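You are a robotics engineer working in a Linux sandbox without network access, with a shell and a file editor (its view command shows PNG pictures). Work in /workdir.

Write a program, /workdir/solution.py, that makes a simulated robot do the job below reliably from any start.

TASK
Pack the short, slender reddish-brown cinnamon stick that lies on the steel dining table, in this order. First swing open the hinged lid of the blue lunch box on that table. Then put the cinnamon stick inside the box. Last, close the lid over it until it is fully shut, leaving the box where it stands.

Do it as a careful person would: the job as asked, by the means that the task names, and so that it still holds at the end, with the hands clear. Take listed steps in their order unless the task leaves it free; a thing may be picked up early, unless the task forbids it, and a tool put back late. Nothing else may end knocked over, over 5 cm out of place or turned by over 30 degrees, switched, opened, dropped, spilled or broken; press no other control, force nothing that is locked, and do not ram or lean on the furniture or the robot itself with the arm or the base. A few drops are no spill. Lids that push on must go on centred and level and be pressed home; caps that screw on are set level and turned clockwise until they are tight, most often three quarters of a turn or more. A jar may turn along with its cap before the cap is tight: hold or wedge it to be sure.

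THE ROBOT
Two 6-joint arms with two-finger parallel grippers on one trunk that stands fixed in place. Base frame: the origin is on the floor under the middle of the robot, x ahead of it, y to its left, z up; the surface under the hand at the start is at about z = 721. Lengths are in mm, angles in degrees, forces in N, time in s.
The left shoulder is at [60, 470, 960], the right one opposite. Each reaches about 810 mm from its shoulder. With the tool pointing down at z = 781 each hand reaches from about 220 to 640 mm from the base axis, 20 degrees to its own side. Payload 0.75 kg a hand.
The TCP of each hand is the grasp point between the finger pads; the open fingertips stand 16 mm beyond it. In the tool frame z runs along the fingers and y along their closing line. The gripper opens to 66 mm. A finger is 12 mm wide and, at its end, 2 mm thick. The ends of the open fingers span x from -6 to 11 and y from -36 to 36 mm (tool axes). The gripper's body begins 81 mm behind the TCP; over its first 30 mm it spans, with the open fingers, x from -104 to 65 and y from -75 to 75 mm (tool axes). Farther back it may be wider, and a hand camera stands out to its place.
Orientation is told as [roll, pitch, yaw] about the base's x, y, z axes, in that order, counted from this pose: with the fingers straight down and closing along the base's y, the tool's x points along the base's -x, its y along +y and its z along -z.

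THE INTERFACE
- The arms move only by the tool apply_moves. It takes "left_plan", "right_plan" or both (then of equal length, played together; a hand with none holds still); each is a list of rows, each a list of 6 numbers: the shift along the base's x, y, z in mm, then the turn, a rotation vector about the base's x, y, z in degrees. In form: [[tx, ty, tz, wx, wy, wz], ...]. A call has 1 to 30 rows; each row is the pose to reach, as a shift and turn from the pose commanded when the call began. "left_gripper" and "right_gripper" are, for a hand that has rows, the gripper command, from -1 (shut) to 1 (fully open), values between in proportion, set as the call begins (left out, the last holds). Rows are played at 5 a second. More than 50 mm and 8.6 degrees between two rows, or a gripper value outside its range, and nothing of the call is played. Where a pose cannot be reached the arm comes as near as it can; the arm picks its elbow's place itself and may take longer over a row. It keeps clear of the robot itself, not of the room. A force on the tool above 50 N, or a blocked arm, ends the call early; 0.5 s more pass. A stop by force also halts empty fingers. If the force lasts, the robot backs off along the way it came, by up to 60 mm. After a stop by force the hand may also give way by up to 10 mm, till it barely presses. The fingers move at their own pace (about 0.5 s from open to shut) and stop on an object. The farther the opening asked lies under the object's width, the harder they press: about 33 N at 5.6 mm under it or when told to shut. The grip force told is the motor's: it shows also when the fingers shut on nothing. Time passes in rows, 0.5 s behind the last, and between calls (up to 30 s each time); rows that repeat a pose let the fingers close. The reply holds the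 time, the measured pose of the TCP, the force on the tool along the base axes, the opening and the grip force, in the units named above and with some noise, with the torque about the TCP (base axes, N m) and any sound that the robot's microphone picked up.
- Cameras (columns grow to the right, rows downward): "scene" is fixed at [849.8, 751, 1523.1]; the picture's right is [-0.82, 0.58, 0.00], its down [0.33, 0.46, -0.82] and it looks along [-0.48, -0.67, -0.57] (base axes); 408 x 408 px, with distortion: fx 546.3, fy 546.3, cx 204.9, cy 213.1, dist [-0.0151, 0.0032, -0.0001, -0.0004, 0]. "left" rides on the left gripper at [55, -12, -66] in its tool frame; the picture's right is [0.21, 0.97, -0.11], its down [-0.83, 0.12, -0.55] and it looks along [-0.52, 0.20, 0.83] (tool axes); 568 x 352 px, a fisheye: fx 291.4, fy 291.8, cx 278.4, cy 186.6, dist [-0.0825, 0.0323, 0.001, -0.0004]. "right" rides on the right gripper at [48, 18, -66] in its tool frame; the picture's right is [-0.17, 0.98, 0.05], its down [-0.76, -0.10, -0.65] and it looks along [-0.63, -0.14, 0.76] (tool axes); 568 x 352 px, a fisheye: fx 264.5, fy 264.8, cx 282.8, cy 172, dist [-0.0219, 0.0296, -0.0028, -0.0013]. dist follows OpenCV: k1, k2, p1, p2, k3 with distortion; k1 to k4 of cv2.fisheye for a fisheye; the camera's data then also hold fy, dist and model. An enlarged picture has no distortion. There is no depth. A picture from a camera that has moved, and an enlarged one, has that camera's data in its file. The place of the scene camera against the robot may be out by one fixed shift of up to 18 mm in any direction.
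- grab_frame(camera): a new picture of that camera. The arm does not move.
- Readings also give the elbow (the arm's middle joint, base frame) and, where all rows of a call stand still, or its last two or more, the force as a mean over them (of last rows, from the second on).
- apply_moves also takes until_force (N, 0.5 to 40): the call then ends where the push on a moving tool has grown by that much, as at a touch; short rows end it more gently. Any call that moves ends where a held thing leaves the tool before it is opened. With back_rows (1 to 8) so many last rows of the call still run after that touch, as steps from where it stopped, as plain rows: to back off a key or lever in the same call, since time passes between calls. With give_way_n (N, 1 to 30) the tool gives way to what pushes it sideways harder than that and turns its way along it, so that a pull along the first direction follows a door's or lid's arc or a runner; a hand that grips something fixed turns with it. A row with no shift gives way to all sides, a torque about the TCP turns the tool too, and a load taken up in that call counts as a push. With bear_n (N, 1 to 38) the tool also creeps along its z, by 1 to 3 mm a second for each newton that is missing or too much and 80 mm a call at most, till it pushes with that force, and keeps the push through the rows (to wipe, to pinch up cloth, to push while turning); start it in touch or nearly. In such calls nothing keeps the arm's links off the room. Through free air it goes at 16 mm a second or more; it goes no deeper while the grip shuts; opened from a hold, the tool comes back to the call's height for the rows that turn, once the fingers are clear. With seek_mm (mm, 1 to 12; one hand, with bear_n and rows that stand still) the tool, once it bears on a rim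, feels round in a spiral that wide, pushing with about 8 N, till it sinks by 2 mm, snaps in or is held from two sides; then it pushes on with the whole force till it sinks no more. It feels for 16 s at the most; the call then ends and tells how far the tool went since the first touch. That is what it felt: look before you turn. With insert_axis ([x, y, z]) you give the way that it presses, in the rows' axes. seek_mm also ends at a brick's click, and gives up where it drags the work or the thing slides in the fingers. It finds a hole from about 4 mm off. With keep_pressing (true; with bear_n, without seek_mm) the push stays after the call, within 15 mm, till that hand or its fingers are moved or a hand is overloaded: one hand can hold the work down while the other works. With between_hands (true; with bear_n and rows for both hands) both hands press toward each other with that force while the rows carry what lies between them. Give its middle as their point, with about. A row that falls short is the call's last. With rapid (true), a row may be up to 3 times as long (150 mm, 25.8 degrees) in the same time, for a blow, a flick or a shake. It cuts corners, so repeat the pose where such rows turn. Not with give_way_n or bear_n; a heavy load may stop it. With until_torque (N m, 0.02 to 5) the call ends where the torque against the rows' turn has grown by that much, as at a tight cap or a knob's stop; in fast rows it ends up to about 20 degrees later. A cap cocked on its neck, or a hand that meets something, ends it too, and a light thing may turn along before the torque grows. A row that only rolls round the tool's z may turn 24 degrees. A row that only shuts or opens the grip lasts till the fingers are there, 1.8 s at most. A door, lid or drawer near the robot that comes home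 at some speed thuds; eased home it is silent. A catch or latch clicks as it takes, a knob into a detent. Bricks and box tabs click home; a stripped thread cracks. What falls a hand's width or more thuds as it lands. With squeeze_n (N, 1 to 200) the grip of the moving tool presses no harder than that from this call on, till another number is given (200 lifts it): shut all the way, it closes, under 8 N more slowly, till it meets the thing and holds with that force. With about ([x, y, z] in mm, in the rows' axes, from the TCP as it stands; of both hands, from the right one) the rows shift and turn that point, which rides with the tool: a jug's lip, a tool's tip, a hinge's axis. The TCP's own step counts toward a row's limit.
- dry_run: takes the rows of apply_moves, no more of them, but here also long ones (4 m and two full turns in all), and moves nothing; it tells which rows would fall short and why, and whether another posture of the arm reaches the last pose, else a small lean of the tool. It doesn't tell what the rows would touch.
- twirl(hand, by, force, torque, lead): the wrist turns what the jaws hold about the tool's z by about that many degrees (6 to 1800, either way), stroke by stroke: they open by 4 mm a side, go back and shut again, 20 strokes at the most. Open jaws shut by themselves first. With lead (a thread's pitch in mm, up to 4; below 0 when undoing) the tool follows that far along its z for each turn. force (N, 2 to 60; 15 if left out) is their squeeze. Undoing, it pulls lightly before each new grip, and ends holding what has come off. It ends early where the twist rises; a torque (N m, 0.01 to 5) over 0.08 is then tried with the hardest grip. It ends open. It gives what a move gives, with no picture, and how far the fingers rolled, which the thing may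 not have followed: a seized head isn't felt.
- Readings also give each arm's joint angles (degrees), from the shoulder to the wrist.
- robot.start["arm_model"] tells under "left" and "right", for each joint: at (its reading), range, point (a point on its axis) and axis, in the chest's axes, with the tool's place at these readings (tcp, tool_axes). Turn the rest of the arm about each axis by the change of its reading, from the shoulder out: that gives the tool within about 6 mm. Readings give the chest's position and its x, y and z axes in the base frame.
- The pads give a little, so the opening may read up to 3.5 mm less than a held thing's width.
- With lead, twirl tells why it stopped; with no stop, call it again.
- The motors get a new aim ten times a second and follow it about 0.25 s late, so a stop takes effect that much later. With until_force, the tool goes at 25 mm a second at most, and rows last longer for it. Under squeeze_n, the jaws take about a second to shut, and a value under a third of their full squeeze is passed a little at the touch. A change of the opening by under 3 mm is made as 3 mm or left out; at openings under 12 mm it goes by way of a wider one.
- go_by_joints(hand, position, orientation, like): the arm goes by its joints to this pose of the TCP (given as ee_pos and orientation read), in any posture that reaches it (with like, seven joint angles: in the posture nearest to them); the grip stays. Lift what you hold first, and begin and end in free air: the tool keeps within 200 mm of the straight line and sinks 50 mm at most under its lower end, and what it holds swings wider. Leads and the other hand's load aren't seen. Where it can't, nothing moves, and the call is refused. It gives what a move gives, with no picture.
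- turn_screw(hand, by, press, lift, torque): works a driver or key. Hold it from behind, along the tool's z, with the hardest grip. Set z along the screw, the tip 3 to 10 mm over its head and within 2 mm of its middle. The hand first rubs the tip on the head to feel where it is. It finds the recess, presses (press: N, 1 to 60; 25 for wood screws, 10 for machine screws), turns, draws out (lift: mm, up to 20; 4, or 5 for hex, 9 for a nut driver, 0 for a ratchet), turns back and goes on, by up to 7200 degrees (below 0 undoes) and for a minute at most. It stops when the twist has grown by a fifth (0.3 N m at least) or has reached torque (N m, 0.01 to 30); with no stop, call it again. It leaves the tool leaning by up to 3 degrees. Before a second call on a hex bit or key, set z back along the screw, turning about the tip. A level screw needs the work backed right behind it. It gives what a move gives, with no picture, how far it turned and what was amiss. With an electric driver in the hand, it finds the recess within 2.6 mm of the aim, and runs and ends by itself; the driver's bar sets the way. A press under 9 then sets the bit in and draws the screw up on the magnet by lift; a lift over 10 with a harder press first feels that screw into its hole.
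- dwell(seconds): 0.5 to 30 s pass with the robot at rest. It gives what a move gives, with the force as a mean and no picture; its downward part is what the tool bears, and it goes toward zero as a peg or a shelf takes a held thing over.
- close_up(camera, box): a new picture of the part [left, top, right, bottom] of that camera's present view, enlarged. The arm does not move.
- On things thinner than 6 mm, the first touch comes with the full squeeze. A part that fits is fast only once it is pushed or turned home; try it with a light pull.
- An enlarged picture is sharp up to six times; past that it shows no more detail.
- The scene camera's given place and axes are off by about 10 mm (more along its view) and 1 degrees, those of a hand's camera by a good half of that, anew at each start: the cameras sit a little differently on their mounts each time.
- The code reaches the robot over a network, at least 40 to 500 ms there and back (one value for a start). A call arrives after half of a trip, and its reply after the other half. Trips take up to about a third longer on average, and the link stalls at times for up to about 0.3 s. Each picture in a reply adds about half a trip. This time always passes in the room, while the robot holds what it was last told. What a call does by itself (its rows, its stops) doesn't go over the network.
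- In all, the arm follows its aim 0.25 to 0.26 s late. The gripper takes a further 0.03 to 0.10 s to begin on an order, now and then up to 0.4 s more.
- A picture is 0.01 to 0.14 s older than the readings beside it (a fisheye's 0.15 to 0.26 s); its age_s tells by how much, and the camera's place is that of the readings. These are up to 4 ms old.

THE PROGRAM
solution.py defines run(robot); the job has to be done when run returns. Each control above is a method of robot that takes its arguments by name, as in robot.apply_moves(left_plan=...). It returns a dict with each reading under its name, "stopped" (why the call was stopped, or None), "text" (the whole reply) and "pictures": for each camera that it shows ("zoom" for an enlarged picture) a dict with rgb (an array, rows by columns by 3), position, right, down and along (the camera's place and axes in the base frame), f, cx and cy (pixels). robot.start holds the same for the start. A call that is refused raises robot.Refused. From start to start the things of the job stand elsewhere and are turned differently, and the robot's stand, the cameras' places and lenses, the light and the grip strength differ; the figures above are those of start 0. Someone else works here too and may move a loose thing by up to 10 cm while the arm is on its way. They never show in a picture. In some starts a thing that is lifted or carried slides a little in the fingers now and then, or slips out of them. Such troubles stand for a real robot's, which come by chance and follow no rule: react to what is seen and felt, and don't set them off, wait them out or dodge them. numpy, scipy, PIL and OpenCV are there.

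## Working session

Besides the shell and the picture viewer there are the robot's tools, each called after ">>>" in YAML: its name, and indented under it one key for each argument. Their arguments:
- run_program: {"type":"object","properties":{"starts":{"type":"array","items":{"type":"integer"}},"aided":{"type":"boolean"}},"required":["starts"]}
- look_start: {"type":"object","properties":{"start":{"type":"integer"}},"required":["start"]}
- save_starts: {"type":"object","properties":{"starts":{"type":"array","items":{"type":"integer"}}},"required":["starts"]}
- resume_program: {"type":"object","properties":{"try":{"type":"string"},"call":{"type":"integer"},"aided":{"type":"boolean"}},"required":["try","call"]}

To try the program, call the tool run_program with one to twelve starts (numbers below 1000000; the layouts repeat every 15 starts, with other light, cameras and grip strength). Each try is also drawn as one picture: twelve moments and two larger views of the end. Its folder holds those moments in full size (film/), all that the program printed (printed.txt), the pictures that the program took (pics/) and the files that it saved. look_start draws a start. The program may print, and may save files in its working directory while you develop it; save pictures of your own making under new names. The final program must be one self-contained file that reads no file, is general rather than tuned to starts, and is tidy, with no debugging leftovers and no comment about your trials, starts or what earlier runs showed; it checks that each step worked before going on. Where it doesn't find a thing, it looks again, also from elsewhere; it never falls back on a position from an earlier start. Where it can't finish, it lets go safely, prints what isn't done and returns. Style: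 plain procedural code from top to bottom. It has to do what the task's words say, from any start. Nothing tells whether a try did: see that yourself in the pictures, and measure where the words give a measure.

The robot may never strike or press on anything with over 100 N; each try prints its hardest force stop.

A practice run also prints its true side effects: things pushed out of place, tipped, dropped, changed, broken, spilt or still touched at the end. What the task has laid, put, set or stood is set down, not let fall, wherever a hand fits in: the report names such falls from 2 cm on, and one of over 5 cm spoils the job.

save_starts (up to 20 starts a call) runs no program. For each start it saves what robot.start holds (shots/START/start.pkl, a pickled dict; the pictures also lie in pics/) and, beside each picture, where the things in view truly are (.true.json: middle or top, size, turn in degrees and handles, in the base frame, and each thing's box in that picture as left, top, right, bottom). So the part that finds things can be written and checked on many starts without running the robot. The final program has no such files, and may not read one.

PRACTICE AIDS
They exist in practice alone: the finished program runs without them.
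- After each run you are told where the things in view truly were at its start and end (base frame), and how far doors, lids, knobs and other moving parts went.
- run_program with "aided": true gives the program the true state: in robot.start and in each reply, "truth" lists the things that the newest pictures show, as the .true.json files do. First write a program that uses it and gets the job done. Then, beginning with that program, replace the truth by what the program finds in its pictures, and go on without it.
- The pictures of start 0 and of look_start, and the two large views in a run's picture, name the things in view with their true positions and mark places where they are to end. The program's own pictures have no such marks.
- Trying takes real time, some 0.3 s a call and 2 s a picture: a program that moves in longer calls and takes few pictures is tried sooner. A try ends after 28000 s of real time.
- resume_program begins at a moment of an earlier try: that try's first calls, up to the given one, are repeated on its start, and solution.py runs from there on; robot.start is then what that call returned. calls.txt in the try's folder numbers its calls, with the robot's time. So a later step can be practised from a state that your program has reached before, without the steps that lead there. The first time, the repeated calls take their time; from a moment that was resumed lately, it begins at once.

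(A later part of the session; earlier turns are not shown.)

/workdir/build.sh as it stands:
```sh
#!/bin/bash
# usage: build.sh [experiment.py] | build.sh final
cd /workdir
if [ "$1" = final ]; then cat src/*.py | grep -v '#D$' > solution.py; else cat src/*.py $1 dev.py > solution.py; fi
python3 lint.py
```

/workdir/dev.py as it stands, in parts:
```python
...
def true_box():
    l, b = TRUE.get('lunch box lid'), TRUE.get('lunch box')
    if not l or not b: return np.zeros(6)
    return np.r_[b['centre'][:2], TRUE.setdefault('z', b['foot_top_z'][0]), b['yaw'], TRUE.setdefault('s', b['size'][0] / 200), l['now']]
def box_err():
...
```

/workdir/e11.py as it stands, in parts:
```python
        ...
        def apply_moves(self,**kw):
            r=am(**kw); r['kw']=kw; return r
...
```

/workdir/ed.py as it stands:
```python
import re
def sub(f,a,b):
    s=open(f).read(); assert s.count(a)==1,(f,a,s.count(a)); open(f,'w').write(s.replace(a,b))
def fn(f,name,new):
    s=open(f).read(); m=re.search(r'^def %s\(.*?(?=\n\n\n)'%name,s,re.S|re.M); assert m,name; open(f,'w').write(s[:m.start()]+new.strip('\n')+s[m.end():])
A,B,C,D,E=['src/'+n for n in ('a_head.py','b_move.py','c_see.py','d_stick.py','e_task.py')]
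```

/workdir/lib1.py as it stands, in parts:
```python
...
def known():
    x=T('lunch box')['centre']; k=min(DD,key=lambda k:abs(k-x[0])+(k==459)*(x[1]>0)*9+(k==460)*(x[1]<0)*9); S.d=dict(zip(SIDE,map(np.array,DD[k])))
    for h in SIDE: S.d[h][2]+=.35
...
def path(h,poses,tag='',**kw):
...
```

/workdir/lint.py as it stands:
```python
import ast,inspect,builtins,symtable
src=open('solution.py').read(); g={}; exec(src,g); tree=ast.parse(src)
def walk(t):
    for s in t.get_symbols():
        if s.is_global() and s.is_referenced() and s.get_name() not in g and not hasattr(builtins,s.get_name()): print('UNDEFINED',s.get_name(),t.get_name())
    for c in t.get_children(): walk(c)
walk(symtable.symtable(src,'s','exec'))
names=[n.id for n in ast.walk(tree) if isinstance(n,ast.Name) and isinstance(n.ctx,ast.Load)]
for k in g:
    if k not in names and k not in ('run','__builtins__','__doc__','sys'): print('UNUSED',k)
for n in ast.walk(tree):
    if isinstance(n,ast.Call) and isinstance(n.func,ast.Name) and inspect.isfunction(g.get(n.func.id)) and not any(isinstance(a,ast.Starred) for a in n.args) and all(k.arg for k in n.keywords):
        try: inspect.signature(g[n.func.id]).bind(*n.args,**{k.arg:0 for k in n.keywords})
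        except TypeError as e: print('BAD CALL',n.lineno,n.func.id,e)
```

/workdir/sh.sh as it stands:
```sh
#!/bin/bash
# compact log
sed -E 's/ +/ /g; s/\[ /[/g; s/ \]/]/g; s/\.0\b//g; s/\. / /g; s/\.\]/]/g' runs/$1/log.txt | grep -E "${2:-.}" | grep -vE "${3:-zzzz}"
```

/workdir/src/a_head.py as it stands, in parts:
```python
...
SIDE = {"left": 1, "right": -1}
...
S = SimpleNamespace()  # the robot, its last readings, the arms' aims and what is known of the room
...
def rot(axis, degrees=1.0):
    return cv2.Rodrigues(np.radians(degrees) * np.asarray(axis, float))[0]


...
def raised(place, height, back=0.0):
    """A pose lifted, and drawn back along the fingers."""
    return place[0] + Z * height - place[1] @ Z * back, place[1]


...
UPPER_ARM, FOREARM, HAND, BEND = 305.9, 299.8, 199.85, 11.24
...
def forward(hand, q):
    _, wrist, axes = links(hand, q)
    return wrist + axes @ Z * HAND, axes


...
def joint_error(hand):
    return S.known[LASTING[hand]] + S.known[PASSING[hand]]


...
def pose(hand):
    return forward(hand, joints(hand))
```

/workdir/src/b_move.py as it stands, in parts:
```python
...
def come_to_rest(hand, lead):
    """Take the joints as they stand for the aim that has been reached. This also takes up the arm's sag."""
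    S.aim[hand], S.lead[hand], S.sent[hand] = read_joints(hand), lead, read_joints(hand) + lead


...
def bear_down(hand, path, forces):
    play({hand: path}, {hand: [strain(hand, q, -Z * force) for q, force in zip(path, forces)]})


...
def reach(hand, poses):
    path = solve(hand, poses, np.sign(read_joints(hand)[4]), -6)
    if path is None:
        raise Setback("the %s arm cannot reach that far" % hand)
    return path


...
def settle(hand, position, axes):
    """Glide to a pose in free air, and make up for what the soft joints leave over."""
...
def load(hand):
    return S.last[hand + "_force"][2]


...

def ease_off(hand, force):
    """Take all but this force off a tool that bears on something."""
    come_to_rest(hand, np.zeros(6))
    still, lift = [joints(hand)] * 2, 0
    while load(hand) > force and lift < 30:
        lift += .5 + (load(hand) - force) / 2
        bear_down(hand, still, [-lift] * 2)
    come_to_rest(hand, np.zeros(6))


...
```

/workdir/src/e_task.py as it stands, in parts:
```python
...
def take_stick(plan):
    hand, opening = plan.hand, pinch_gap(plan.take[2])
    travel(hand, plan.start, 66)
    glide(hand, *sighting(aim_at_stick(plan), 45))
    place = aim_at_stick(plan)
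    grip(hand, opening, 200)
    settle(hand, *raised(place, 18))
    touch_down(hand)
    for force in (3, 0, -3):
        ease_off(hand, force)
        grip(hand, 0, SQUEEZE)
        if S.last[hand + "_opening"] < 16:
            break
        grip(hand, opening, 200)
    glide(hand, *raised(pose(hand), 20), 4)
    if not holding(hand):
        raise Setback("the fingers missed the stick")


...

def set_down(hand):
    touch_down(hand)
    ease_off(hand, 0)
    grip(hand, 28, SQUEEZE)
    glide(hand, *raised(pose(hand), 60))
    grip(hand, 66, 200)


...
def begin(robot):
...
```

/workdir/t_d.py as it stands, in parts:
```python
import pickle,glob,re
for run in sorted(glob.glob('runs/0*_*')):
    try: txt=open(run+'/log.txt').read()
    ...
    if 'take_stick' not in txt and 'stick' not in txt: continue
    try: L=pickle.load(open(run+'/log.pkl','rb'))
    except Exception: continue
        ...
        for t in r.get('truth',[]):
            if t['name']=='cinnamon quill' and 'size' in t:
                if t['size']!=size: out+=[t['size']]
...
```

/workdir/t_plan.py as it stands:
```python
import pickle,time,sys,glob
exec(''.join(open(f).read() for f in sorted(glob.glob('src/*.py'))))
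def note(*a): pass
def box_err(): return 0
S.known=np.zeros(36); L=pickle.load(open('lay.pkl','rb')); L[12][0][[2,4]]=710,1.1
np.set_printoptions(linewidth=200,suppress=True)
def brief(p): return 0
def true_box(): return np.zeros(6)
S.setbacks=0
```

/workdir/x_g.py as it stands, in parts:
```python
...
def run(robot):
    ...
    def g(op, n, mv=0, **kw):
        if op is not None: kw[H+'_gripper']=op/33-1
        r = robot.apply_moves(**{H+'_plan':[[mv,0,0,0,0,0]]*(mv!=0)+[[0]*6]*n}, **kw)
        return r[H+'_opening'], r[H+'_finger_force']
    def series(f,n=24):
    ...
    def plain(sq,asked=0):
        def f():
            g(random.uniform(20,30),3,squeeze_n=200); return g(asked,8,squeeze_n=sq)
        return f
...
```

```bash
cd /workdir && cat x_g.py; cat > t_g.py <<'EOF'
from t_plan import *
for run in sorted(glob.glob('runs/0*_*')):
    if int(run[5:8])<int(sys.argv[1]): continue
    try: Lg=pickle.load(open(run+'/log.pkl','rb'))
    except Exception: continue
    T=[]; cur=None
    for e in Lg:
        for t in e[2].get('truth',[]):
            if t['name']=='cinnamon quill' and 'size' in t: cur=t
        T.append(cur)
    for k,e in enumerate(Lg):
        n,kw,r=e[:3]
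        for h in SIDE:
            if kw.get('squeeze_n',200)<50 and kw.get(h+'_gripper')==-1 and T[k] and 4<r[h+'_opening']<16 and k+1<len(Lg) and h+'_ee_pos' in Lg[k+1][2]:
                S.known=e[3]; 
                S.last=Lg[k-1][2] if h+'_ee_pos' in Lg[k-1][2] else r; p0,a0=pose(h); f0=S.last[h+'_force'][2]
                S.last=Lg[k+1][2]; p,a=pose(h)
                zerr=S.known[2]-T[k-1]['foot_top_z'][0]
                loc=(np.array(T[k+1]['centre'])+Z*zerr-p)@a
                mv=(np.array(T[k]['centre'])-T[k-1]['centre'])@a0
                print(run[5:].replace('start',''),h[0],'s%g'%kw['squeeze_n'],'dent %.1f'%(T[k]['size'][1]*.217-r[h+'_opening']-r[h+'_finger_force']/15),'F %.0f'%r[h+'_finger_force'],'pushed %.0f'%mv[1],'dyaw %.0f'%(T[k]['yaw']-T[k-1]['yaw']),'x %.0f z %.1f'%(loc[0],loc[2]),'lift %.0f'%(T[k+1]['centre'][2]-T[k-1]['centre'][2]),'Fz %.0f'%f0)
EOF
python3 t_g.py 44 | awk '{printf "%s%s", $0, (NR%2? " | ":"\n")}' | sed 's/dent/d/g; s/pushed/p/g; s/dyaw/y/g; s/lift/l/g' | head -90
```

```text
import random
def run(robot):
    random.seed(1); H='left'
    def g(op, n, mv=0, **kw):
        if op is not None: kw[H+'_gripper']=op/33-1
        r = robot.apply_moves(**{H+'_plan':[[mv,0,0,0,0,0]]*(mv!=0)+[[0]*6]*n}, **kw)
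        return r[H+'_opening'], r[H+'_finger_force']
    def series(f,n=24):
        row=[]
        for k in range(n):
            o,F=f(); row+=['%.1f/%.0f'%(o,F)]
            if o<7: break
        print(*row)
    def plain(sq,asked=0):
        def f():
            g(random.uniform(20,30),3,squeeze_n=200); return g(asked,8,squeeze_n=sq)
        return f
    def pos(asked,sq=200,lo=16,hi=18):
        def f():
            g(random.uniform(lo,hi),3,squeeze_n=200); a=asked+random.uniform(-.4,.4); print('%.1f'%a,end=' '); return g(a,3,mv=.6,squeeze_n=sq)
        return f
044_1 r s5 d 0.6 F 7 p 2 y -1 x 12 z 9.9 l 5 Fz -1 | 044_10 r s5 d 1.0 F 6 p -1 y 0 x 23 z 17.1 l 0 Fz -1
044_12 r s5 d 0.4 F 3 p 5 y -1 x -5 z 16.1 l 2 Fz -1 | 044_5 l s5 d 2.3 F 6 p 3 y 1 x -0 z 23.2 l 0 Fz 0
044_5 l s5 d 2.7 F 4 p 4 y 0 x 1 z 19.8 l 0 Fz -1 | 044_5 l s5 d 0.6 F 6 p -9 y 0 x 8 z 11.3 l 0 Fz -1
045_10 r s5 d 1.0 F 6 p -2 y -1 x 23 z 16.7 l 6 Fz 1 | 045_14 r s5 d 0.5 F 12 p 9 y 0 x -3 z 12.5 l 10 Fz 1
045_4 l s5 d 0.4 F 10 p -9 y 1 x 9 z 12.8 l 13 Fz 1 | 045_4 r s5 d 0.4 F 11 p 7 y 0 x 22 z 12.4 l 10 Fz 1
045_5 l s5 d 0.6 F 6 p -8 y 1 x 12 z 11.9 l 8 Fz 2 | 045_6 l s5 d 1.1 F 4 p -7 y 0 x 1 z 15.3 l 8 Fz 3
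045_9 r s5 d 2.7 F 6 p -13 y 0 x 9 z 17.5 l 9 Fz 3 | 046_103 r s5 d 0.3 F 6 p -8 y 0 x 12 z 13.6 l 13 Fz 3
046_109 l s5 d 2.0 F 4 p 10 y -1 x -3 z 14.0 l 15 Fz 3 | 046_111 l s5 d 0.0 F 12 p -8 y -1 x -1 z 14.8 l 9 Fz 2
046_112 l s5 d 2.6 F 5 p -7 y 0 x 5 z 13.4 l 16 Fz 2 | 046_115 r s5 d 0.7 F 7 p -1 y -1 x 21 z 16.2 l 5 Fz 3
046_117 r s5 d 0.8 F 7 p -1 y 1 x 9 z 12.2 l 10 Fz 2 | 046_119 r s5 d 0.4 F 12 p 9 y 0 x 3 z 12.1 l 11 Fz 2
048_151 r s5 d 3.2 F 6 p 9 y -2 x 5 z 14.1 l 7 Fz 3 | 048_153 r s5 d 0.1 F 11 p -4 y 0 x 10 z 11.0 l 15 Fz 0
048_154 l s5 d 0.3 F 10 p 9 y -1 x -1 z 15.0 l 13 Fz 2 | 048_156 l s5 d 0.1 F 5 p -7 y -1 x -2 z 15.0 l 13 Fz 3
048_157 l s5 d 0.5 F 12 p -5 y 1 x 3 z 11.0 l 16 Fz 3 | 048_158 r s5 d 0.4 F 4 p 7 y 0 x 2 z 10.0 l 10 Fz 2
048_159 r s5 d 0.3 F 12 p -4 y 0 x 8 z 13.0 l 7 Fz 2 | 048_160 r s5 d 1.3 F 6 p 1 y 0 x 18 z 15.1 l 5 Fz 2
048_161 l s5 d 0.4 F 7 p 3 y -1 x -5 z 15.0 l 14 Fz 2 | 048_162 r s5 d 0.0 F 4 p 5 y -1 x -2 z 15.3 l 14 Fz 1
048_163 r s5 d 0.2 F 7 p 8 y 0 x 1 z 11.0 l 17 Fz 2 | 048_164 r s5 d 0.3 F 5 p 10 y 0 x -2 z 10.5 l 12 Fz 3
049_156 l s5 d 0.1 F 5 p -6 y -2 x -5 z 13.9 l 7 Fz 1 | 049_157 l s5 d 0.5 F 12 p 8 y 1 x 5 z 13.6 l 17 Fz 1
049_159 r s5 d 0.4 F 11 p 8 y 0 x -2 z 14.2 l 10 Fz 2 | 049_161 l s5 d 0.4 F 7 p 3 y -1 x -6 z 11.2 l 13 Fz 3
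049_161 r s5 d 0.2 F 12 p 8 y 0 x 15 z 16.7 l 11 Fz 2 | 049_163 r s5 d 0.1 F 4 p -8 y 0 x 11 z 12.7 l 14 Fz 1
049_164 r s5 d 0.3 F 10 p -8 y 0 x 11 z 14.7 l 10 Fz 2 | 051_154 l s5 d 0.1 F 3 p 10 y 0 x -3 z 15.4 l 14 Fz 1
051_156 l s5 d 0.4 F 9 p -6 y 0 x -6 z 15.0 l 11 Fz 1 | 051_157 l s5 d 0.5 F 11 p -5 y 1 x 3 z 11.5 l 15 Fz 2
051_160 r s5 d 1.3 F 6 p -1 y -1 x 15 z 13.7 l 6 Fz 3 | 051_162 r s5 d 0.0 F 4 p 8 y 0 x -2 z 16.4 l 12 Fz 1
051_163 r s5 d 0.1 F 5 p 13 y 1 x 1 z 12.9 l 17 Fz 1 | 051_164 r s5 d 0.3 F 6 p 11 y 0 x -4 z 12.7 l 10 Fz 1
052_109 l s5 d 2.0 F 4 p -10 y 0 x 11 z 13.7 l 14 Fz 3 | 052_169 l s5 d 2.0 F 7 p 10 y 0 x -2 z 13.6 l 13 Fz 2
052_171 l s5 d 0.4 F 12 p -7 y -2 x -6 z 16.3 l 10 Fz 2 | 052_172 l s5 d 0.2 F 8 p 9 y 0 x 5 z 12.3 l 16 Fz 2
052_173 r s5 d -0.0 F 5 p 8 y 0 x -4 z 10.1 l 13 Fz 3 | 052_174 r s5 d 0.2 F 11 p 4 y 0 x 1 z 12.0 l 12 Fz 1
052_178 r s5 d 0.2 F 6 p 8 y 0 x 2 z 12.5 l 15 Fz 3 | 052_179 r s5 d 2.9 F 6 p 7 y 0 x 1 z 11.3 l 11 Fz 1
055_315 l s5 d 2.2 F 4 p -3 y 0 x 20 z 17.8 l 11 Fz 2 | 055_315 l s5 d 3.7 F 4 p 6 y -2 x -3 z 18.7 l 12 Fz 2
055_317 l s5 d 0.7 F 5 p 10 y 0 x -0 z 11.7 l 12 Fz 2 | 055_317 l s5 d 1.4 F 6 p -8 y 1 x 9 z 13.6 l 11 Fz 3
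055_320 l s5 d 3.2 F 5 p 6 y 0 x -4 z 16.6 l 12 Fz -0 | 055_320 l s5 d 3.8 F 7 p 4 y 5 x -12 z 10.8 l 11 Fz 2
055_320 l s5 d 3.2 F 6 p 9 y -1 x -6 z 12.8 l 12 Fz 1 | 055_320 l s5 d 2.6 F 4 p -2 y -2 x 15 z 11.0 l 9 Fz 3
055_325 r s5 d 0.5 F 6 p -1 y 0 x 15 z 14.2 l 3 Fz 2 | 055_326 l s5 d 0.2 F 12 p 1 y 0 x -5 z 12.0 l 14 Fz 3
055_327 r s5 d 0.4 F 3 p 4 y 0 x -2 z 16.3 l 12 Fz 2 | 055_327 r s5 d 0.4 F 3 p 9 y 0 x -6 z 17.7 l 12 Fz 1
077_315 l s8 d 0.9 F 8 p -8 y 0 x 18 z 16.5 l 10 Fz 2 | 077_315 l s8 d 0.8 F 8 p 8 y -2 x -2 z 20.4 l 9 Fz 3
077_318 r s8 d 1.2 F 6 p -2 y -1 x 8 z 12.2 l 16 Fz 3 | 077_318 r s8 d 1.0 F 6 p 0 y -1 x 12 z 11.8 l 11 Fz 2
077_319 l s8 d 0.4 F 9 p 9 y 1 x -0 z 11.7 l 15 Fz 2 | 077_319 l s8 d 0.5 F 9 p 6 y 0 x -11 z 11.6 l 9 Fz 2
077_320 l s8 d 5.3 F 8 p 11 y 0 x -1 z 16.8 l 8 Fz 2 | 077_323 r s8 d 0.6 F 8 p 7 y 0 x 8 z 13.7 l 13 Fz 1
077_323 r s8 d 0.7 F 6 p 5 y -1 x 2 z 14.8 l 20 Fz -2 | 077_326 l s8 d 0.3 F 10 p 3 y 0 x -5 z 11.7 l 14 Fz 2
077_326 r s8 d 2.5 F 10 p -12 y -1 x -1 z 27.1 l 0 Fz 1 | 077_326 r s8 d 2.3 F 12 p 12 y -179 x 13 z 27.0 l 0 Fz 2
077_326 l s8 d 0.3 F 10 p 6 y -179 x -2 z 12.1 l 13 Fz 2 | 077_326 r s8 d 0.3 F 10 p 8 y 86 x 10 z 15.3 l 12 Fz 3
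```

```bash
cd /workdir && for k in $(seq 56 76); do for d in runs/0${k}_*; do echo "== $d"; head -c 700 $d/printed.txt; echo; done; done 2>/dev/null | grep -v '^$'; tail -5 runs/076_start306/calls.txt | cut -c1-300
```

```text
== runs/056_start315
== runs/057_start315
== runs/058_start315
== runs/059_start315
0 {'squeeze_n': 5} 451.1 8.4 4.9 []
== runs/060_start315
0 {'squeeze_n': 3} 451.1 6.5 19.7 [319.3, 4.0, 741.7] [[321.0, -2.0, 728.0]] 
0 {} 453.6 6.5 20.2 [317.6, 8.6, 783.7] [[320.0, 3.0, 770.0]] 
== runs/061_start315
0 {'squeeze_n': 1.5} 449.1 6.8 20.5 [319.1, 4.7, 741.5] [[321.0, -1.0, 728.0]] 
0 {} 449.8 6.5 20.2 [319.3, 4.2, 741.6] [[321.0, -2.0, 728.0]] 
0 {} 453.2 6.5 19.6 [319.2, 4.2, 741.6] [[321.0, -2.0, 728.0]] 
0 {'squeeze_n': 3} 454.8 6.5 20.4 [319.2, 4.2, 741.6] [[321.0, -2.0, 728.0]] 
0 {'squeeze_n': 5} 456.4 6.5 19.7 [319.2, 4.2, 741.6] [[321.0, -2.0, 728.0]] 
0 {'squeeze_n': 7} 457.9 6.5 19.9 [319.2, 4.2, 741.6] [[321.0, -2.0, 728.0]] 
0 {} 460.5 6.5 20.4 [317.1, 9.5, 783.3] [[320.0, 4.0, 770.0]] 
== runs/062_start315
16 {} 447.4 16.0 0.0 [318.5, 4.7, 741.5] [[321.0, -2.0, 727.0]] 
13 {} 448.8 12.9 0.0 [319.9, 5.2, 741.6] [[321.0, -1.0, 727.0]] 
12 {} 450.2 12.9 0.1 [319.9, 5.2, 741.6] [[321.0, -1.0, 727.0]] 
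11 {} 451.6 11.0 1.4 [319.1, 5.1, 741.8] [[321.0, -1.0, 728.0]] 
10 {} 453.2 9.5 0.1 [318.8, 4.2, 741.6] [[321.0, -3.0, 728.0]] stopped in row 3 (left hand): the held thing left the tool; the commanded pose is now the measured one
9.5 {} 454.6 9.5 0.1 [318.7, 4.2, 741.6] [[321.0, -3.0, 728.0]] 
9 {} 456.0 9.5 0.1 [318.7, 4.2, 741.6] [[321.0, -3.0, 728.0]] 
8.5 {} 457.4 9.5 0.0 [318.7, 4.2, 741.6] [[321.0, -3.0, 728.0]] 
8 {} 458.7 9.5 0.2 [318.7, 4.2, 741.6] [[321.0, -3.0, 728.0]] 
8 {} 461.3 9.5 0.1
== runs/063_start315
16 {} 447.4 16.0 0.0 [318.5, 4.7, 741.5] [[321.0, -2.0, 727.0]] 
13 {} 448.8 12.9 0.0 [319.9, 5.2, 741.6] [[321.0, -1.0, 727.0]] 
== runs/064_start315
15.5 {} 446.9 16.0 0.0 [318.5, 4.7, 741.5] [[321.0, -2.0, 727.0]] 
12 {} 447.8 12.2 0.0 [319.9, 5.2, 741.6] [[322.0, -1.0, 727.0]] 
14.5 {} 448.6 14.8 0.0 [319.3, 5.1, 741.7] [[322.0, -1.0, 727.0]] 
11 {} 449.6 11.0 1.3 [318.8, 5.0, 741.5] [[321.0, -1.0, 728.0]] 
13.8 {} 451.0 14.1 0.1 [319.7, 5.4, 741.8] [[321.0, -2.0, 728.0]] 
10.3 {} 452.4 8.4 22.5 [319.2, 4.7, 741.7] [[321.0, -2.0, 728.0]] 
13.1 {} 453.4 12.5 0.1 [318.7, 4.6, 741.6] [[321.0, -3.0, 727.0]] 
9.6 {} 454.4 9.1 0.1 [319.3, 4.8, 741.7] [[321.0, -2.0, 728.0]] 
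12.5 {} 455.7 12.2 0.1 [318.7, 4.8, 741.7] [[321.0, -3.0, 727.0]] 
9 {} 456.7 8.7 0.3 [319.9, 5.2, 741.8] [[322.0, -2.0, 728.0]] 
11.9 {} 457.9 11.8 0.0 [319.4, 4.7, 741.
== runs/065_start315
== runs/066_start315
16,1: 1.0s 16.0/0.0N | 9.3,1: 1.7s 9.9/0.1N STOP | None,5: 1.6s 9.9/0.1N | 
== runs/067_start315
16,1: 1.0s 16.0/0.0N | 8,1: 0.9s 9.1/12.9N | None,5: 1.6s 9.1/13.1N | 
== runs/068_start315
== runs/069_start315
11.0/7 10.6/9 11.0/5 10.3/10 9.9/11 10.3/7 9.9/10 9.9/10 10.3/6 9.9/11 9.9/10 9.5/12 9.1/13 9.1/9 8.4/15 8.0/16 8.0/12 8.7/6 8.4/9 8.7/6 7.6/18 6.8/19
== runs/070_start315
9.9/11 8.7/14 8.7/13 9.1/10 8.7/13 8.7/11 8.0/16 8.4/10 8.0/15 7.2/18 6.1/21
== runs/071_start179
(10.1, 6.2)
8.8/10 8.8/8 8.0/12 8.4/6 7.3/14 6.6/16
== runs/072_start151
(11.0, 7.2)
11.0/8 10.0/10 9.6/11 9.2/12 9.0/12 8.0/16 7.2/17 7.6/10 7.0/18 7.6/6 7.6/7 7.0/14 7.2/10 6.2/20
== runs/073_start9
(9.1, 9.7)
8.8/10 9.0/8 8.3/12 8.5/10 7.8/13 8.3/7 7.0/15 7.4/9 7.0/13 6.6/16
== runs/074_start315
9.8 9.3 9.5 9.7 9.1 9.4 9.1 9.7 9.9 9.1 9.5 9.4 10.6/9 9.9/0 9.5/0 9.1/0 8.4/0 8.7/0 9.1/0 10.3/0 10.3/0 8.7/0 9.1/0 8.4/0
== runs/075_start315
9.8 9.3 9.5 9.7 9.1 9.4 9.1 9.7 9.9 9.1 9.5 9.4 9.4 9.3 9.5 9.3 11.0/7 8.7/0 9.9/0 13.7/0 13.7/0 8.4/0 7.6/0 8.7/0 9.5/0 9.5/0 14.1/0 11.4/0 12.2/1 10.3/0 14.1/0 8.4/0
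== runs/076_start306
(10.4, 8.0)
10.7/5 10.0/13 10.0/14 10.0/14 10.0/14 10.0/15 10.4/10 10.2/13 10.5/8 10.4/11 10.0/14 10.4/7 10.5/6 10.0/14 10.5/7 10.0/14 10.2/14 10.2/12 10.2/12 10.4/12
197 496.4 s apply_moves
198 498.5 s apply_moves
199 502.1 s apply_moves
200 503.9 s apply_moves
201 506.9 s apply_moves
```

```bash
cd /workdir && cat > x_g2.py <<'EOF'
def run(robot):
    H='left'
    def g(op, n, mv=(0,0,0), **kw):
        if op is not None: kw[H+'_gripper']=op/33-1
        r = robot.apply_moves(**{H+'_plan':[[*mv,0,0,0]]*n}, **kw)
        print(op, kw.get('squeeze_n'), '%.1fs %.1f/%.1f'%(r['time_s'], r[H+'_opening'], r[H+'_finger_force']), end=' | ')
EOF
mk(){ (cat x_g2.py; echo "    $1") > solution.py; }; declare -f mk > mk.sh; mk "g(19,3,squeeze_n=200); g(0,1,(.6,0,0),squeeze_n=8); g(None,1); g(None,5); g(None,10)"
```

```text
(no output)
```

>>> resume_program:
  try: "077_start320"
  call: 183

```text
start 320: the program ran to its end; ended at 413 s after 5 calls; force stops 0; side effects: cinnamon quill is still touched; picture: runs/078_start320/film.png
truly, at the start (base frame, mm): lunch box lid middle [499.0, 86.0, 783.0], turned to -0.0 degrees (shut 0.0, open 105.0); cinnamon quill middle [312.0, -42.0, 717.0], turned -89.0 degrees; chopstick middle [400.0, 225.0, 713.0], turned 6.0 degrees; chopstick middle [398.0, 239.0, 713.0], turned 6.0 degrees; lunch box middle [502.0, 87.0, 734.0], turned -61.0 degrees; used rice bowl middle [387.0, 366.0, 737.0], turned -91.0 degrees
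truly, at the end (base frame, mm): lunch box lid middle [613.0, 150.0, 829.0], turned to 105.0 degrees (shut 0.0, open 105.0); cinnamon quill middle [313.0, -55.0, 718.0], turned -89.0 degrees; lunch box top [508.0, 91.0, 715.0], turned -61.0 degrees; table drawer middle [361.0, 99.0, 613.0], slid to 0.0 (shut 0.0, open 255.0); lunch box middle [508.0, 91.0, 734.0], turned -61.0 degrees; chopstick middle [400.0, 225.0, 713.0], turned 6.0 degrees; chopstick middle [398.0, 239.0, 713.0], turned 6.0 degrees; used rice bowl middle [387.0, 366.0, 737.0], turned -91.0 degrees
truly, parts that move: lunch box lid turns from 0 (shut) to 105 (open) degrees: -0 at the start, -0 to 105 on the way, 105 at the end; table drawer slides from 0 (shut) to 255 (open) mm: 0 at the start, 0 to 0 on the way, 0 at the end
19 200 406.0s 19.1/0.1 | 0 8 407.6s 8.6/5.6 | None None 408.5s 8.6/5.9 | None None 410.1s 8.6/5.9 | None None 412.7s 8.6/5.9 |
```

```bash
cd /workdir && . ./mk.sh; mk "g(18,3,squeeze_n=200); g(14.5,3); g(0,1,(.6,0,0),squeeze_n=8); g(None,5); g(18,3,squeeze_n=200); g(14.5,3); g(0,1,(.6,0,0),squeeze_n=5); g(None,5); g(16,3,squeeze_n=200); g(0,5,squeeze_n=5); g(16,3,squeeze_n=200); g(0,5,squeeze_n=8)"
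```

```text
(no output)
```

>>> resume_program:
  try: "077_start320"
  call: 183

```text
start 320: the program ran to its end; ended at 424 s after 12 calls; force stops 0; side effects: cinnamon quill broken; cinnamon quill is still touched; picture: runs/079_start320/film.png
truly, at the start (base frame, mm): lunch box lid middle [499.0, 86.0, 783.0], turned to -0.0 degrees (shut 0.0, open 105.0); cinnamon quill middle [312.0, -42.0, 717.0], turned -89.0 degrees; chopstick middle [400.0, 225.0, 713.0], turned 6.0 degrees; chopstick middle [398.0, 239.0, 713.0], turned 6.0 degrees; lunch box middle [502.0, 87.0, 734.0], turned -61.0 degrees; used rice bowl middle [387.0, 366.0, 737.0], turned -91.0 degrees
truly, at the end (base frame, mm): lunch box lid middle [613.0, 150.0, 829.0], turned to 105.0 degrees (shut 0.0, open 105.0); cinnamon quill middle [313.0, -55.0, 717.0], turned -89.0 degrees; lunch box top [508.0, 91.0, 715.0], turned -61.0 degrees; table drawer middle [361.0, 99.0, 613.0], slid to 0.0 (shut 0.0, open 255.0); lunch box middle [508.0, 91.0, 734.0], turned -61.0 degrees; chopstick middle [400.0, 225.0, 713.0], turned 6.0 degrees; chopstick middle [398.0, 239.0, 713.0], turned 6.0 degrees; used rice bowl middle [387.0, 366.0, 737.0], turned -91.0 degrees
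truly, parts that move: lunch box lid turns from 0 (shut) to 105 (open) degrees: -0 at the start, -0 to 105 on the way, 105 at the end; table drawer slides from 0 (shut) to 255 (open) mm: 0 at the start, 0 to 0 on the way, 0 at the end
18 200 406.0s 18.0/0.1 | 14.5 None 407.2s 15.1/0.1 | 0 8 408.2s 8.6/11.7 | None None 409.9s 7.2/7.2 | 18 200 411.3s 18.4/0.0 | 14.5 None 412.5s 14.4/0.1 | 0 5 413.8s 5.8/31.0 | None None 415.4s 5.4/6.6 | 16 200 417.2s 16.2/0.1 | 0 5 419.6s 5.8/3.2 | 16 200 421.4s 15.5/0.0 | 0 8 423.6s 5.0/8.6 |
```

```bash
cd /workdir && cat > solution.py <<'EOF'
def run(robot):
    H='right'
    def g(op, n, mv=(0,0,0), show=True, **kw):
        if op is not None: kw[H+'_gripper']=op/33-1
        r = robot.apply_moves(**{H+'_plan':[[*mv,0,0,0]]*n}, **kw)
        if show: print('%.1fs %.1f/%.1f'%(r['time_s']-T[0], r[H+'_opening'], r[H+'_finger_force']), end=' | ')
        else: T[0]=r['time_s']
    T=[0]
    for sq,asked in ((1,0),(3,0),(5,0),(7,0),(8,0),(10,0),(14,0),(5,9),(8,9),(200,9)):
        g(66,6,show=False,squeeze_n=200); print('\ns',sq,asked,end=': ')
        g(asked,1,(3,0,0),squeeze_n=sq); g(None,1,(-3,0,0)); g(None,1,(3,0,0)); g(None,1,(-3,0,0))
EOF
```

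```text
(no output)
```

>>> resume_program:
  try: "077_start320"
  call: 183

```text
start 320: the program ran to its end; ended at 465 s after 50 calls; force stops 0; side effects: none; picture: runs/080_start320/film.png
truly, at the start (base frame, mm): lunch box lid middle [499.0, 86.0, 783.0], turned to -0.0 degrees (shut 0.0, open 105.0); cinnamon quill middle [312.0, -42.0, 717.0], turned -89.0 degrees; chopstick middle [400.0, 225.0, 713.0], turned 6.0 degrees; chopstick middle [398.0, 239.0, 713.0], turned 6.0 degrees; lunch box middle [502.0, 87.0, 734.0], turned -61.0 degrees; used rice bowl middle [387.0, 366.0, 737.0], turned -91.0 degrees
truly, at the end (base frame, mm): lunch box lid middle [613.0, 150.0, 829.0], turned to 105.0 degrees (shut 0.0, open 105.0); cinnamon quill middle [312.0, -42.0, 717.0], turned -89.0 degrees; lunch box top [508.0, 91.0, 715.0], turned -61.0 degrees; table drawer middle [361.0, 99.0, 613.0], slid to 0.0 (shut 0.0, open 255.0); lunch box middle [508.0, 91.0, 734.0], turned -61.0 degrees; chopstick middle [400.0, 225.0, 713.0], turned 6.0 degrees; chopstick middle [398.0, 239.0, 713.0], turned 6.0 degrees; used rice bowl middle [387.0, 366.0, 737.0], turned -91.0 degrees
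truly, parts that move: lunch box lid turns from 0 (shut) to 105 (open) degrees: -0 at the start, -0 to 105 on the way, 105 at the end; table drawer slides from 0 (shut) to 255 (open) mm: 0 at the start, 0 to 0 on the way, 0 at the end

s 1 0: 0.9s 56.9/0.1 | 1.7s 45.0/0.1 | 2.5s 32.0/0.1 | 3.3s 18.7/0.1 | 
s 3 0: 0.9s 56.9/0.0 | 1.7s 41.8/0.0 | 2.6s 29.5/0.1 | 3.4s 17.6/0.1 | 
s 5 0: 1.4s 48.6/0.1 | 2.2s 36.7/0.0 | 3.0s 24.5/0.0 | 3.9s 12.6/0.0 | 
s 7 0: 1.4s 48.6/0.1 | 2.5s 33.5/0.0 | 3.3s 21.6/0.1 | 4.3s 2.5/0.0 | 
s 8 0: 1.5s 47.5/0.1 | 2.5s 32.8/0.1 | 3.4s 20.9/0.0 | 4.3s 0.0/0.1 | 
s 10 0: 0.8s 56.9/0.0 | 1.6s 42.8/0.0 | 2.5s 29.9/0.0 | 3.4s 18.0/0.1 | 
s 14 0: 1.6s 40.3/0.0 | 2.5s 22.0/0.0 | 3.3s 3.2/0.0 | 4.1s 0.0/23.9 | 
s 5 9: 0.8s 55.8/0.1 | 1.8s 40.7/0.0 | 2.9s 25.6/0.1 | 3.7s 13.7/0.1 | 
s 8 9: 0.9s 54.7/0.1 | 1.7s 42.5/0.2 | 2.7s 27.7/0.0 | 3.7s 12.6/0.1 | 
s 200 9: 1.4s 8.3/0.0 | 2.2s 8.3/0.2 | 3.0s 8.3/0.0 | 3.9s 8.3/0.1 |
```

```bash
cd /workdir && cat > /tmp/e3.py <<'EOF'
import sys; sys.path.insert(0,'/workdir')
from ed import *
fn(B,'touch_down','''
def nudge(hand, spot, rise):
    """Aim the tool a little higher or lower. The wrist, which has the least friction, keeps it over the spot."""
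    position, axes = forward(hand, S.aim[hand] + joint_error(hand))
    aside = (spot - pose(hand)[0]) * [.5, .5, 0]
    aim = position + aside + rise * Z, rot(np.degrees(np.cross(axes @ Z, aside)) / HAND) @ axes
    bear_down(hand, reach(hand, [aim] * 2), [0, 0])


def touch_down(hand, spot):
    """Lower the tool over a spot until it is felt to bear on something."""
    free = np.clip(load(hand), 7, 15)
    for _ in np.arange(S.known[2] - 15, pose(hand)[0][2], 2):
        nudge(hand, spot, -2)
        if load(hand) > free + 5:
            break
''')
fn(B,'ease_off','''
def ease_off(hand, force):
    """Take all but this force off a tool that bears on something."""
    spot = pose(hand)[0]
    for _ in range(15):
        if load(hand) > force:
            nudge(hand, spot, min(1 + (load(hand) - force) / 2, 4))
''')
sub(E,'''    settle(hand, *raised(place, 18))
    touch_down(hand)
''','''    settle(hand, *raised(place, 18))
    touch_down(hand, place[0])
''')
sub(E,'''def set_down(hand):
    touch_down(hand)''','''def set_down(hand):
    touch_down(hand, pose(hand)[0])''')
EOF
python3 /tmp/e3.py && cat > res.py <<'EOF'
# usage: res.py RUN CALL 'body'  -> builds solution.py that resumes with the state logged at that call
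import sys,pickle,os
Lg=pickle.load(open('runs/%s/log.pkl'%sys.argv[1],'rb')); k=int(sys.argv[2])
open('x_res.py','w').write('''
def experiment(robot):
    begin(robot)
    for k, v in %r.items(): setattr(S, k, pickle.loads(v))
    S.last = pickle.loads(%r)
    for h in SIDE: come_to_rest(h, S.lead[h])
    def show(t, h='left'): print(t, '%%.1f/%%.1f' %% (S.last[h+'_opening'], S.last[h+'_finger_force']), end=' | ')
    %s
'''%(Lg[k][4],pickle.dumps({a:b for a,b in next(e[2] for e in Lg[k::-1] if 'left_ee_pos' in e[2]).items() if a not in('pictures','truth')}),sys.argv[3]))
os.system('./build.sh x_res.py')
EOF
python3 res.py 077_start320 160 "h='left'; place=pinching(S.stick.mean(0), heading(S.stick[1]-S.stick[0]),0,0); settle(h,*raised(place,18)); touch_down(h,place[0]); ease_off(h,3)
    for a in (10,10,9.5,9.5,9,9,8.5): grip(h,a,8); show(a); grip(h,28,200)
    grip(h,9,8); show(9); glide(h,*raised(pose(h),60)); show('up'); glide(h,*raised(pose(h),-42)); set_down(h)"
```

```text
UNUSED experiment
```

>>> resume_program:
  try: "077_start320"
  call: 160
  aided: true

```text
start 320: the program ran to its end; ended at 417 s after 23 calls; force stops 0; side effects: cinnamon quill is still touched; picture: runs/081_start320/film.png
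truly, at the start (base frame, mm): lunch box lid middle [499.0, 86.0, 783.0], turned to -0.0 degrees (shut 0.0, open 105.0); cinnamon quill middle [312.0, -42.0, 717.0], turned -89.0 degrees; chopstick middle [400.0, 225.0, 713.0], turned 6.0 degrees; chopstick middle [398.0, 239.0, 713.0], turned 6.0 degrees; lunch box middle [502.0, 87.0, 734.0], turned -61.0 degrees; used rice bowl middle [387.0, 366.0, 737.0], turned -91.0 degrees
truly, at the end (base frame, mm): lunch box lid middle [613.0, 150.0, 829.0], turned to 105.0 degrees (shut 0.0, open 105.0); cinnamon quill middle [312.0, -38.0, 717.0], turned -88.0 degrees; lunch box top [508.0, 91.0, 715.0], turned -61.0 degrees; table drawer middle [361.0, 99.0, 613.0], slid to 0.0 (shut 0.0, open 255.0); lunch box middle [508.0, 91.0, 734.0], turned -61.0 degrees; chopstick middle [400.0, 225.0, 713.0], turned 6.0 degrees; chopstick middle [398.0, 239.0, 713.0], turned 6.0 degrees; used rice bowl middle [387.0, 366.0, 737.0], turned -91.0 degrees
truly, parts that move: lunch box lid turns from 0 (shut) to 105 (open) degrees: -0 at the start, -0 to 105 on the way, 105 at the end; table drawer slides from 0 (shut) to 255 (open) mm: 0 at the start, 0 to 0 on the way, 0 at the end
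10 11.2/3.1 | 10 11.2/3.6 |  Setback(reply["stopped"])
<run_path>.Setback: stopped in row 4 (left hand): the held thing left the tool; the commanded pose is now the measured one
```

```bash
cd /workdir && ./sh.sh 081_start320 '^#' | sed 's/T \[508 91 -61 105\] 0//; s/d5 [-0-9.]* //' | cut -c1-170; python3 - <<'EOF'
import pickle
L=pickle.load(open('/workdir/runs/081_start320/log.pkl','rb'))
print([round(e[2]['time_s'],1) for e in L[-7:]]); print(L[-1][2]['text'][:150])
EOF
```

```text
#1 settle/glide l [309 -44 747] e [-0.4 -1.3 0.7] q [65 61 50 -2 68 -114] F [13 -28 -7] 36  
#2 nudge/bear_down l [309 -43 744] e [-0.2 0.6 -0.9] q [65 61 51 -2 68 -114] F [9 -20 -3] 36  
#3 nudge/bear_down l [309 -44 742] e [-0.2 -0.1 -1] q [65 61 51 -2 67 -114] F [7 -13 0] 36  
#4 nudge/bear_down l [309 -44 742] e [-0.2 -0.5 1.1] q [65 61 51 -2 67 -114] F [-8 17 1] 36  
#5 nudge/bear_down l [310 -45 743] e [0.5 -2.2 4.4] q [65 61 51 -2 67 -113] F [-4 7 3] 36  
#6 nudge/bear_down l [310 -45 743] e [0.7 -3.1 6.6] q [65 61 51 -2 67 -113] F [-9 20 4] 36  
#7 nudge/bear_down l [309 -45 743] e [0.9 -4 8.6] q [65 61 51 -2 67 -113] F [1 -2 3] 36  
#8 nudge/bear_down l [308 -42 740] e [-0.3 -2.4 7] q [65 62 51 -2 68 -114] F [-11 23 4] 36  
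#9 nudge/bear_down l [309 -42 737] e [0.2 -1.8 6.4] q [65 62 50 -2 68 -113] F [-9 23 5] 36  
#10 nudge/bear_down l [309 -43 736] e [0.3 -2.7 7.5] q [65 62 51 -2 67 -113] F [-6 15 6] 36  
#11 nudge/bear_down l [309 -44 735] e [0.6 -3.3 8.3] q [65 62 50 -2 67 -113] F [-4 9 5] 36  
#12 nudge/bear_down l [310 -45 734] e [1.4 -4.7 9.4] q [65 62 50 -2 67 -113] F [0 1 5] 36  
#13 nudge/bear_down l [309 -43 731] e [0.8 -3.8 8.5] q [65 63 51 -2 67 -113] F [-1 6 5] 36  
#14 nudge/bear_down l [309 -43 731] e [0.8 -3.8 10.5] q [65 63 51 -2 67 -113] F [-10 21 7] 36  
#15 nudge/bear_down l [309 -43 731] e [0.7 -4 12.5] q [65 63 51 -2 67 -113] F [-11 24 9] 35.6  
#16 nudge/bear_down l [309 -43 731] e [0.8 -4.4 14.4] q [65 63 50 -2 67 -113] F [-12 25 12] 35.3  
#17 nudge/bear_down l [309 -43 731] e [0.8 -4.3 10.4] q [65 63 50 -2 67 -113] F [6 -13 3] 35.3  
#18 nudge/bear_down l [309 -42 731] e [0.3 -2.5 9.4] q [65 63 51 -2 67 -113] F [12 -27 -5] 36.4 1.1  
#19 experiment/grip l [307 -40 731] e [-1.8 1.7 0.2] q [65 62 52 -2 66 -113] F [6 -11 -2] 11.2 3.1  
#20 experiment/grip l [307 -40 731] e [-0.2 -0.1 0] q [65 62 52 -2 66 -113] F [5 -11 -7] 28.1  
#21 experiment/grip l [307 -40 731] e [0.2 0 0.1] q [65 62 52 -2 66 -113] F [5 -9 -1] 11.2 3.6  
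#22 experiment/grip l [307 -40 731] e [-0.2 -0.1 0] q [65 62 52 -2 66 -113] F [6 -10 -7] 28.1  
#23 experiment/grip l [306 -40 731] e [-0.1 -0 -0] q [65 62 52 -2 66 -113] F [-3 7 0] 9.7 stopped in row 4 (left hand): the held thing left the tool; the commanded pose i
[398.1, 399.2, 402.6, 406.3, 410.5, 414.2, 416.7]
time_s: 416.7
left_ee_pos: [304.5, -40.9, 727.5]
left_orientation: [-1.0, 2.0, -179.3]
left_force: [-3.3, 7.2, -0.1]
left_mean force: [4.7, -9.01, -6.
```

```bash
cd /workdir && python3 - <<'EOF'
import sys; sys.path.insert(0,'/workdir')
from ed import *
sub(B,'''min(1 + (load(hand) - force) / 2, 4))
''','''min(1 + (load(hand) - force) / 2, 4))
    come_to_rest(hand, np.zeros(6))
''')
EOF
python3 res.py 077_start320 160 "h='left'; place=pinching(S.stick.mean(0), heading(S.stick[1]-S.stick[0]),0,0); settle(h,*raised(place,18)); touch_down(h,place[0]); ease_off(h,3)
    def g(h,a,sq=8,n=8):
        try: play({h: [joints(h)] * n}, opening=a, squeeze_n=sq)
        except Setback: print('STOP',end=' ')
    g('right',20,200)
    for a in np.arange(13,7.4,-.5): g('right',a); show(a,'right')
    print()
    for a in np.arange(13,7.4,-.5): g('right',17,200,2); g('right',a); show(a,'right')
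    print()
    g(h,17,n=10)
    for a in np.arange(13,9.9,-.5): g(h,a); show(a)
    print()
    for a in np.arange(13,9.9,-.5): g(h,17,200,2); g(h,a); show(a)
    print()
    g(h,17,200,2); g(h,11); show(11); g(h,0,4); show('shut4'); g(h,None,4); show('')"
```

```text
UNUSED experiment
```

>>> resume_program:
  try: "077_start320"
  call: 160
  aided: true

```text
start 320: the program ran to its end; ended at 530 s after 82 calls; force stops 0; side effects: cinnamon quill broken; cinnamon quill is still touched; picture: runs/082_start320/film.png
truly, at the start (base frame, mm): lunch box lid middle [499.0, 86.0, 783.0], turned to -0.0 degrees (shut 0.0, open 105.0); cinnamon quill middle [312.0, -42.0, 717.0], turned -89.0 degrees; chopstick middle [400.0, 225.0, 713.0], turned 6.0 degrees; chopstick middle [398.0, 239.0, 713.0], turned 6.0 degrees; lunch box middle [502.0, 87.0, 734.0], turned -61.0 degrees; used rice bowl middle [387.0, 366.0, 737.0], turned -91.0 degrees
truly, at the end (base frame, mm): lunch box lid middle [613.0, 150.0, 829.0], turned to 105.0 degrees (shut 0.0, open 105.0); cinnamon quill middle [311.0, -36.0, 717.0], turned -89.0 degrees; lunch box top [508.0, 91.0, 715.0], turned -61.0 degrees; table drawer middle [361.0, 99.0, 613.0], slid to 0.0 (shut 0.0, open 255.0); lunch box middle [508.0, 91.0, 734.0], turned -61.0 degrees; chopstick middle [400.0, 225.0, 713.0], turned 6.0 degrees; chopstick middle [398.0, 239.0, 713.0], turned 6.0 degrees; used rice bowl middle [387.0, 366.0, 737.0], turned -91.0 degrees
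truly, parts that move: lunch box lid turns from 0 (shut) to 105 (open) degrees: -0 at the start, -0 to 105 on the way, 105 at the end; table drawer slides from 0 (shut) to 255 (open) mm: 0 at the start, 0 to 0 on the way, 0 at the end
13.0 14.4/0.1 | 12.5 11.5/0.1 | 12.0 11.5/0.1 | 11.5 11.5/0.1 | 11.0 11.5/0.1 | 10.5 10.4/0.0 | 10.0 10.4/0.0 | 9.5 10.4/0.1 | 9.0 10.4/0.1 | 8.5 13.3/0.3 | 8.0 10.1/0.1 | 7.5 10.1/0.0 | 
13.0 14.0/0.1 | 12.5 14.0/0.1 | 12.0 11.9/0.1 | 11.5 13.7/0.0 | 11.0 10.8/0.1 | 10.5 10.8/0.1 | 10.0 10.4/0.1 | 9.5 10.8/0.1 | 9.0 14.0/0.0 | 8.5 7.9/0.1 | 8.0 8.3/0.0 | 7.5 6.5/0.3 | 
13.0 14.4/1.9 | 12.5 12.2/3.0 | 12.0 12.2/1.9 | 11.5 12.2/2.2 | 11.0 12.2/0.4 | 10.5 11.2/0.1 | 10.0 9.7/0.0 | 
13.0 12.6/0.0 | 12.5 12.2/0.0 | 12.0 11.2/0.1 | 11.5 16.6/0.0 | 11.0 10.8/0.0 | 10.5 10.8/0.1 | 10.0 10.8/0.1 | 
11 10.8/0.0 | shut4 5.4/5.3 |  5.4/5.2 |
```

```bash
cd /workdir && python3 res.py 077_start320 160 "h='left'; place=pinching(S.stick.mean(0), heading(S.stick[1]-S.stick[0]),0,0); settle(h,*raised(place,18)); touch_down(h,place[0]); ease_off(h,3)
    ims=[]
    def g(a,sq=8,n=8):
        try: play({h: [joints(h)] * n}, opening=a, squeeze_n=sq)
        except Setback: print('STOP',end=' ')
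        show(a); v=zoom_view(take_view(h), pose(h)[0]+pose(h)[1]@[8,0,10], 28)
        im=cv2.resize(v['rgb'],(330,330)); cv2.putText(im,'%.1f/%.1f'%(S.last[h+'_opening'],S.last[h+'_finger_force']),(5,20),0,.7,(255,255,0),2); ims.append(im)
    g(18,200); g(12.5,200); g(18,200); g(11,200); g(18,200); g(9.7,200); g(18,200); g(0,5,14)
    cv2.imwrite('grip.png',np.vstack([np.hstack(ims[:4]),np.hstack(ims[4:])])[...,::-1])"
```

```text
UNUSED experiment
```

>>> resume_program:
  try: "077_start320"
  call: 160
  aided: true

```text
start 320: the program ran to its end; ended at 426 s after 44 calls; force stops 0; side effects: cinnamon quill is still touched; picture: runs/083_start320/film.png
truly, at the start (base frame, mm): lunch box lid middle [499.0, 86.0, 783.0], turned to -0.0 degrees (shut 0.0, open 105.0); cinnamon quill middle [312.0, -42.0, 717.0], turned -89.0 degrees; chopstick middle [400.0, 225.0, 713.0], turned 6.0 degrees; chopstick middle [398.0, 239.0, 713.0], turned 6.0 degrees; lunch box middle [502.0, 87.0, 734.0], turned -61.0 degrees; used rice bowl middle [387.0, 366.0, 737.0], turned -91.0 degrees
truly, at the end (base frame, mm): lunch box lid middle [613.0, 150.0, 829.0], turned to 105.0 degrees (shut 0.0, open 105.0); cinnamon quill middle [312.0, -40.0, 717.0], turned -89.0 degrees; lunch box top [508.0, 91.0, 715.0], turned -61.0 degrees; table drawer middle [361.0, 99.0, 613.0], slid to 0.0 (shut 0.0, open 255.0); lunch box middle [508.0, 91.0, 734.0], turned -61.0 degrees; chopstick middle [400.0, 225.0, 713.0], turned 6.0 degrees; chopstick middle [398.0, 239.0, 713.0], turned 6.0 degrees; used rice bowl middle [387.0, 366.0, 737.0], turned -91.0 degrees
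truly, parts that move: lunch box lid turns from 0 (shut) to 105 (open) degrees: -0 at the start, -0 to 105 on the way, 105 at the end; table drawer slides from 0 (shut) to 255 (open) mm: 0 at the start, 0 to 0 on the way, 0 at the end
18 18.7/1.8 | 12.5 13.3/1.3 | 18 17.6/0.1 | 11 11.5/3.3 | 18 18.4/0.1 | 9.7 10.4/3.6 | 18 18.4/0.1 | 0 10.1/4.1 |
```

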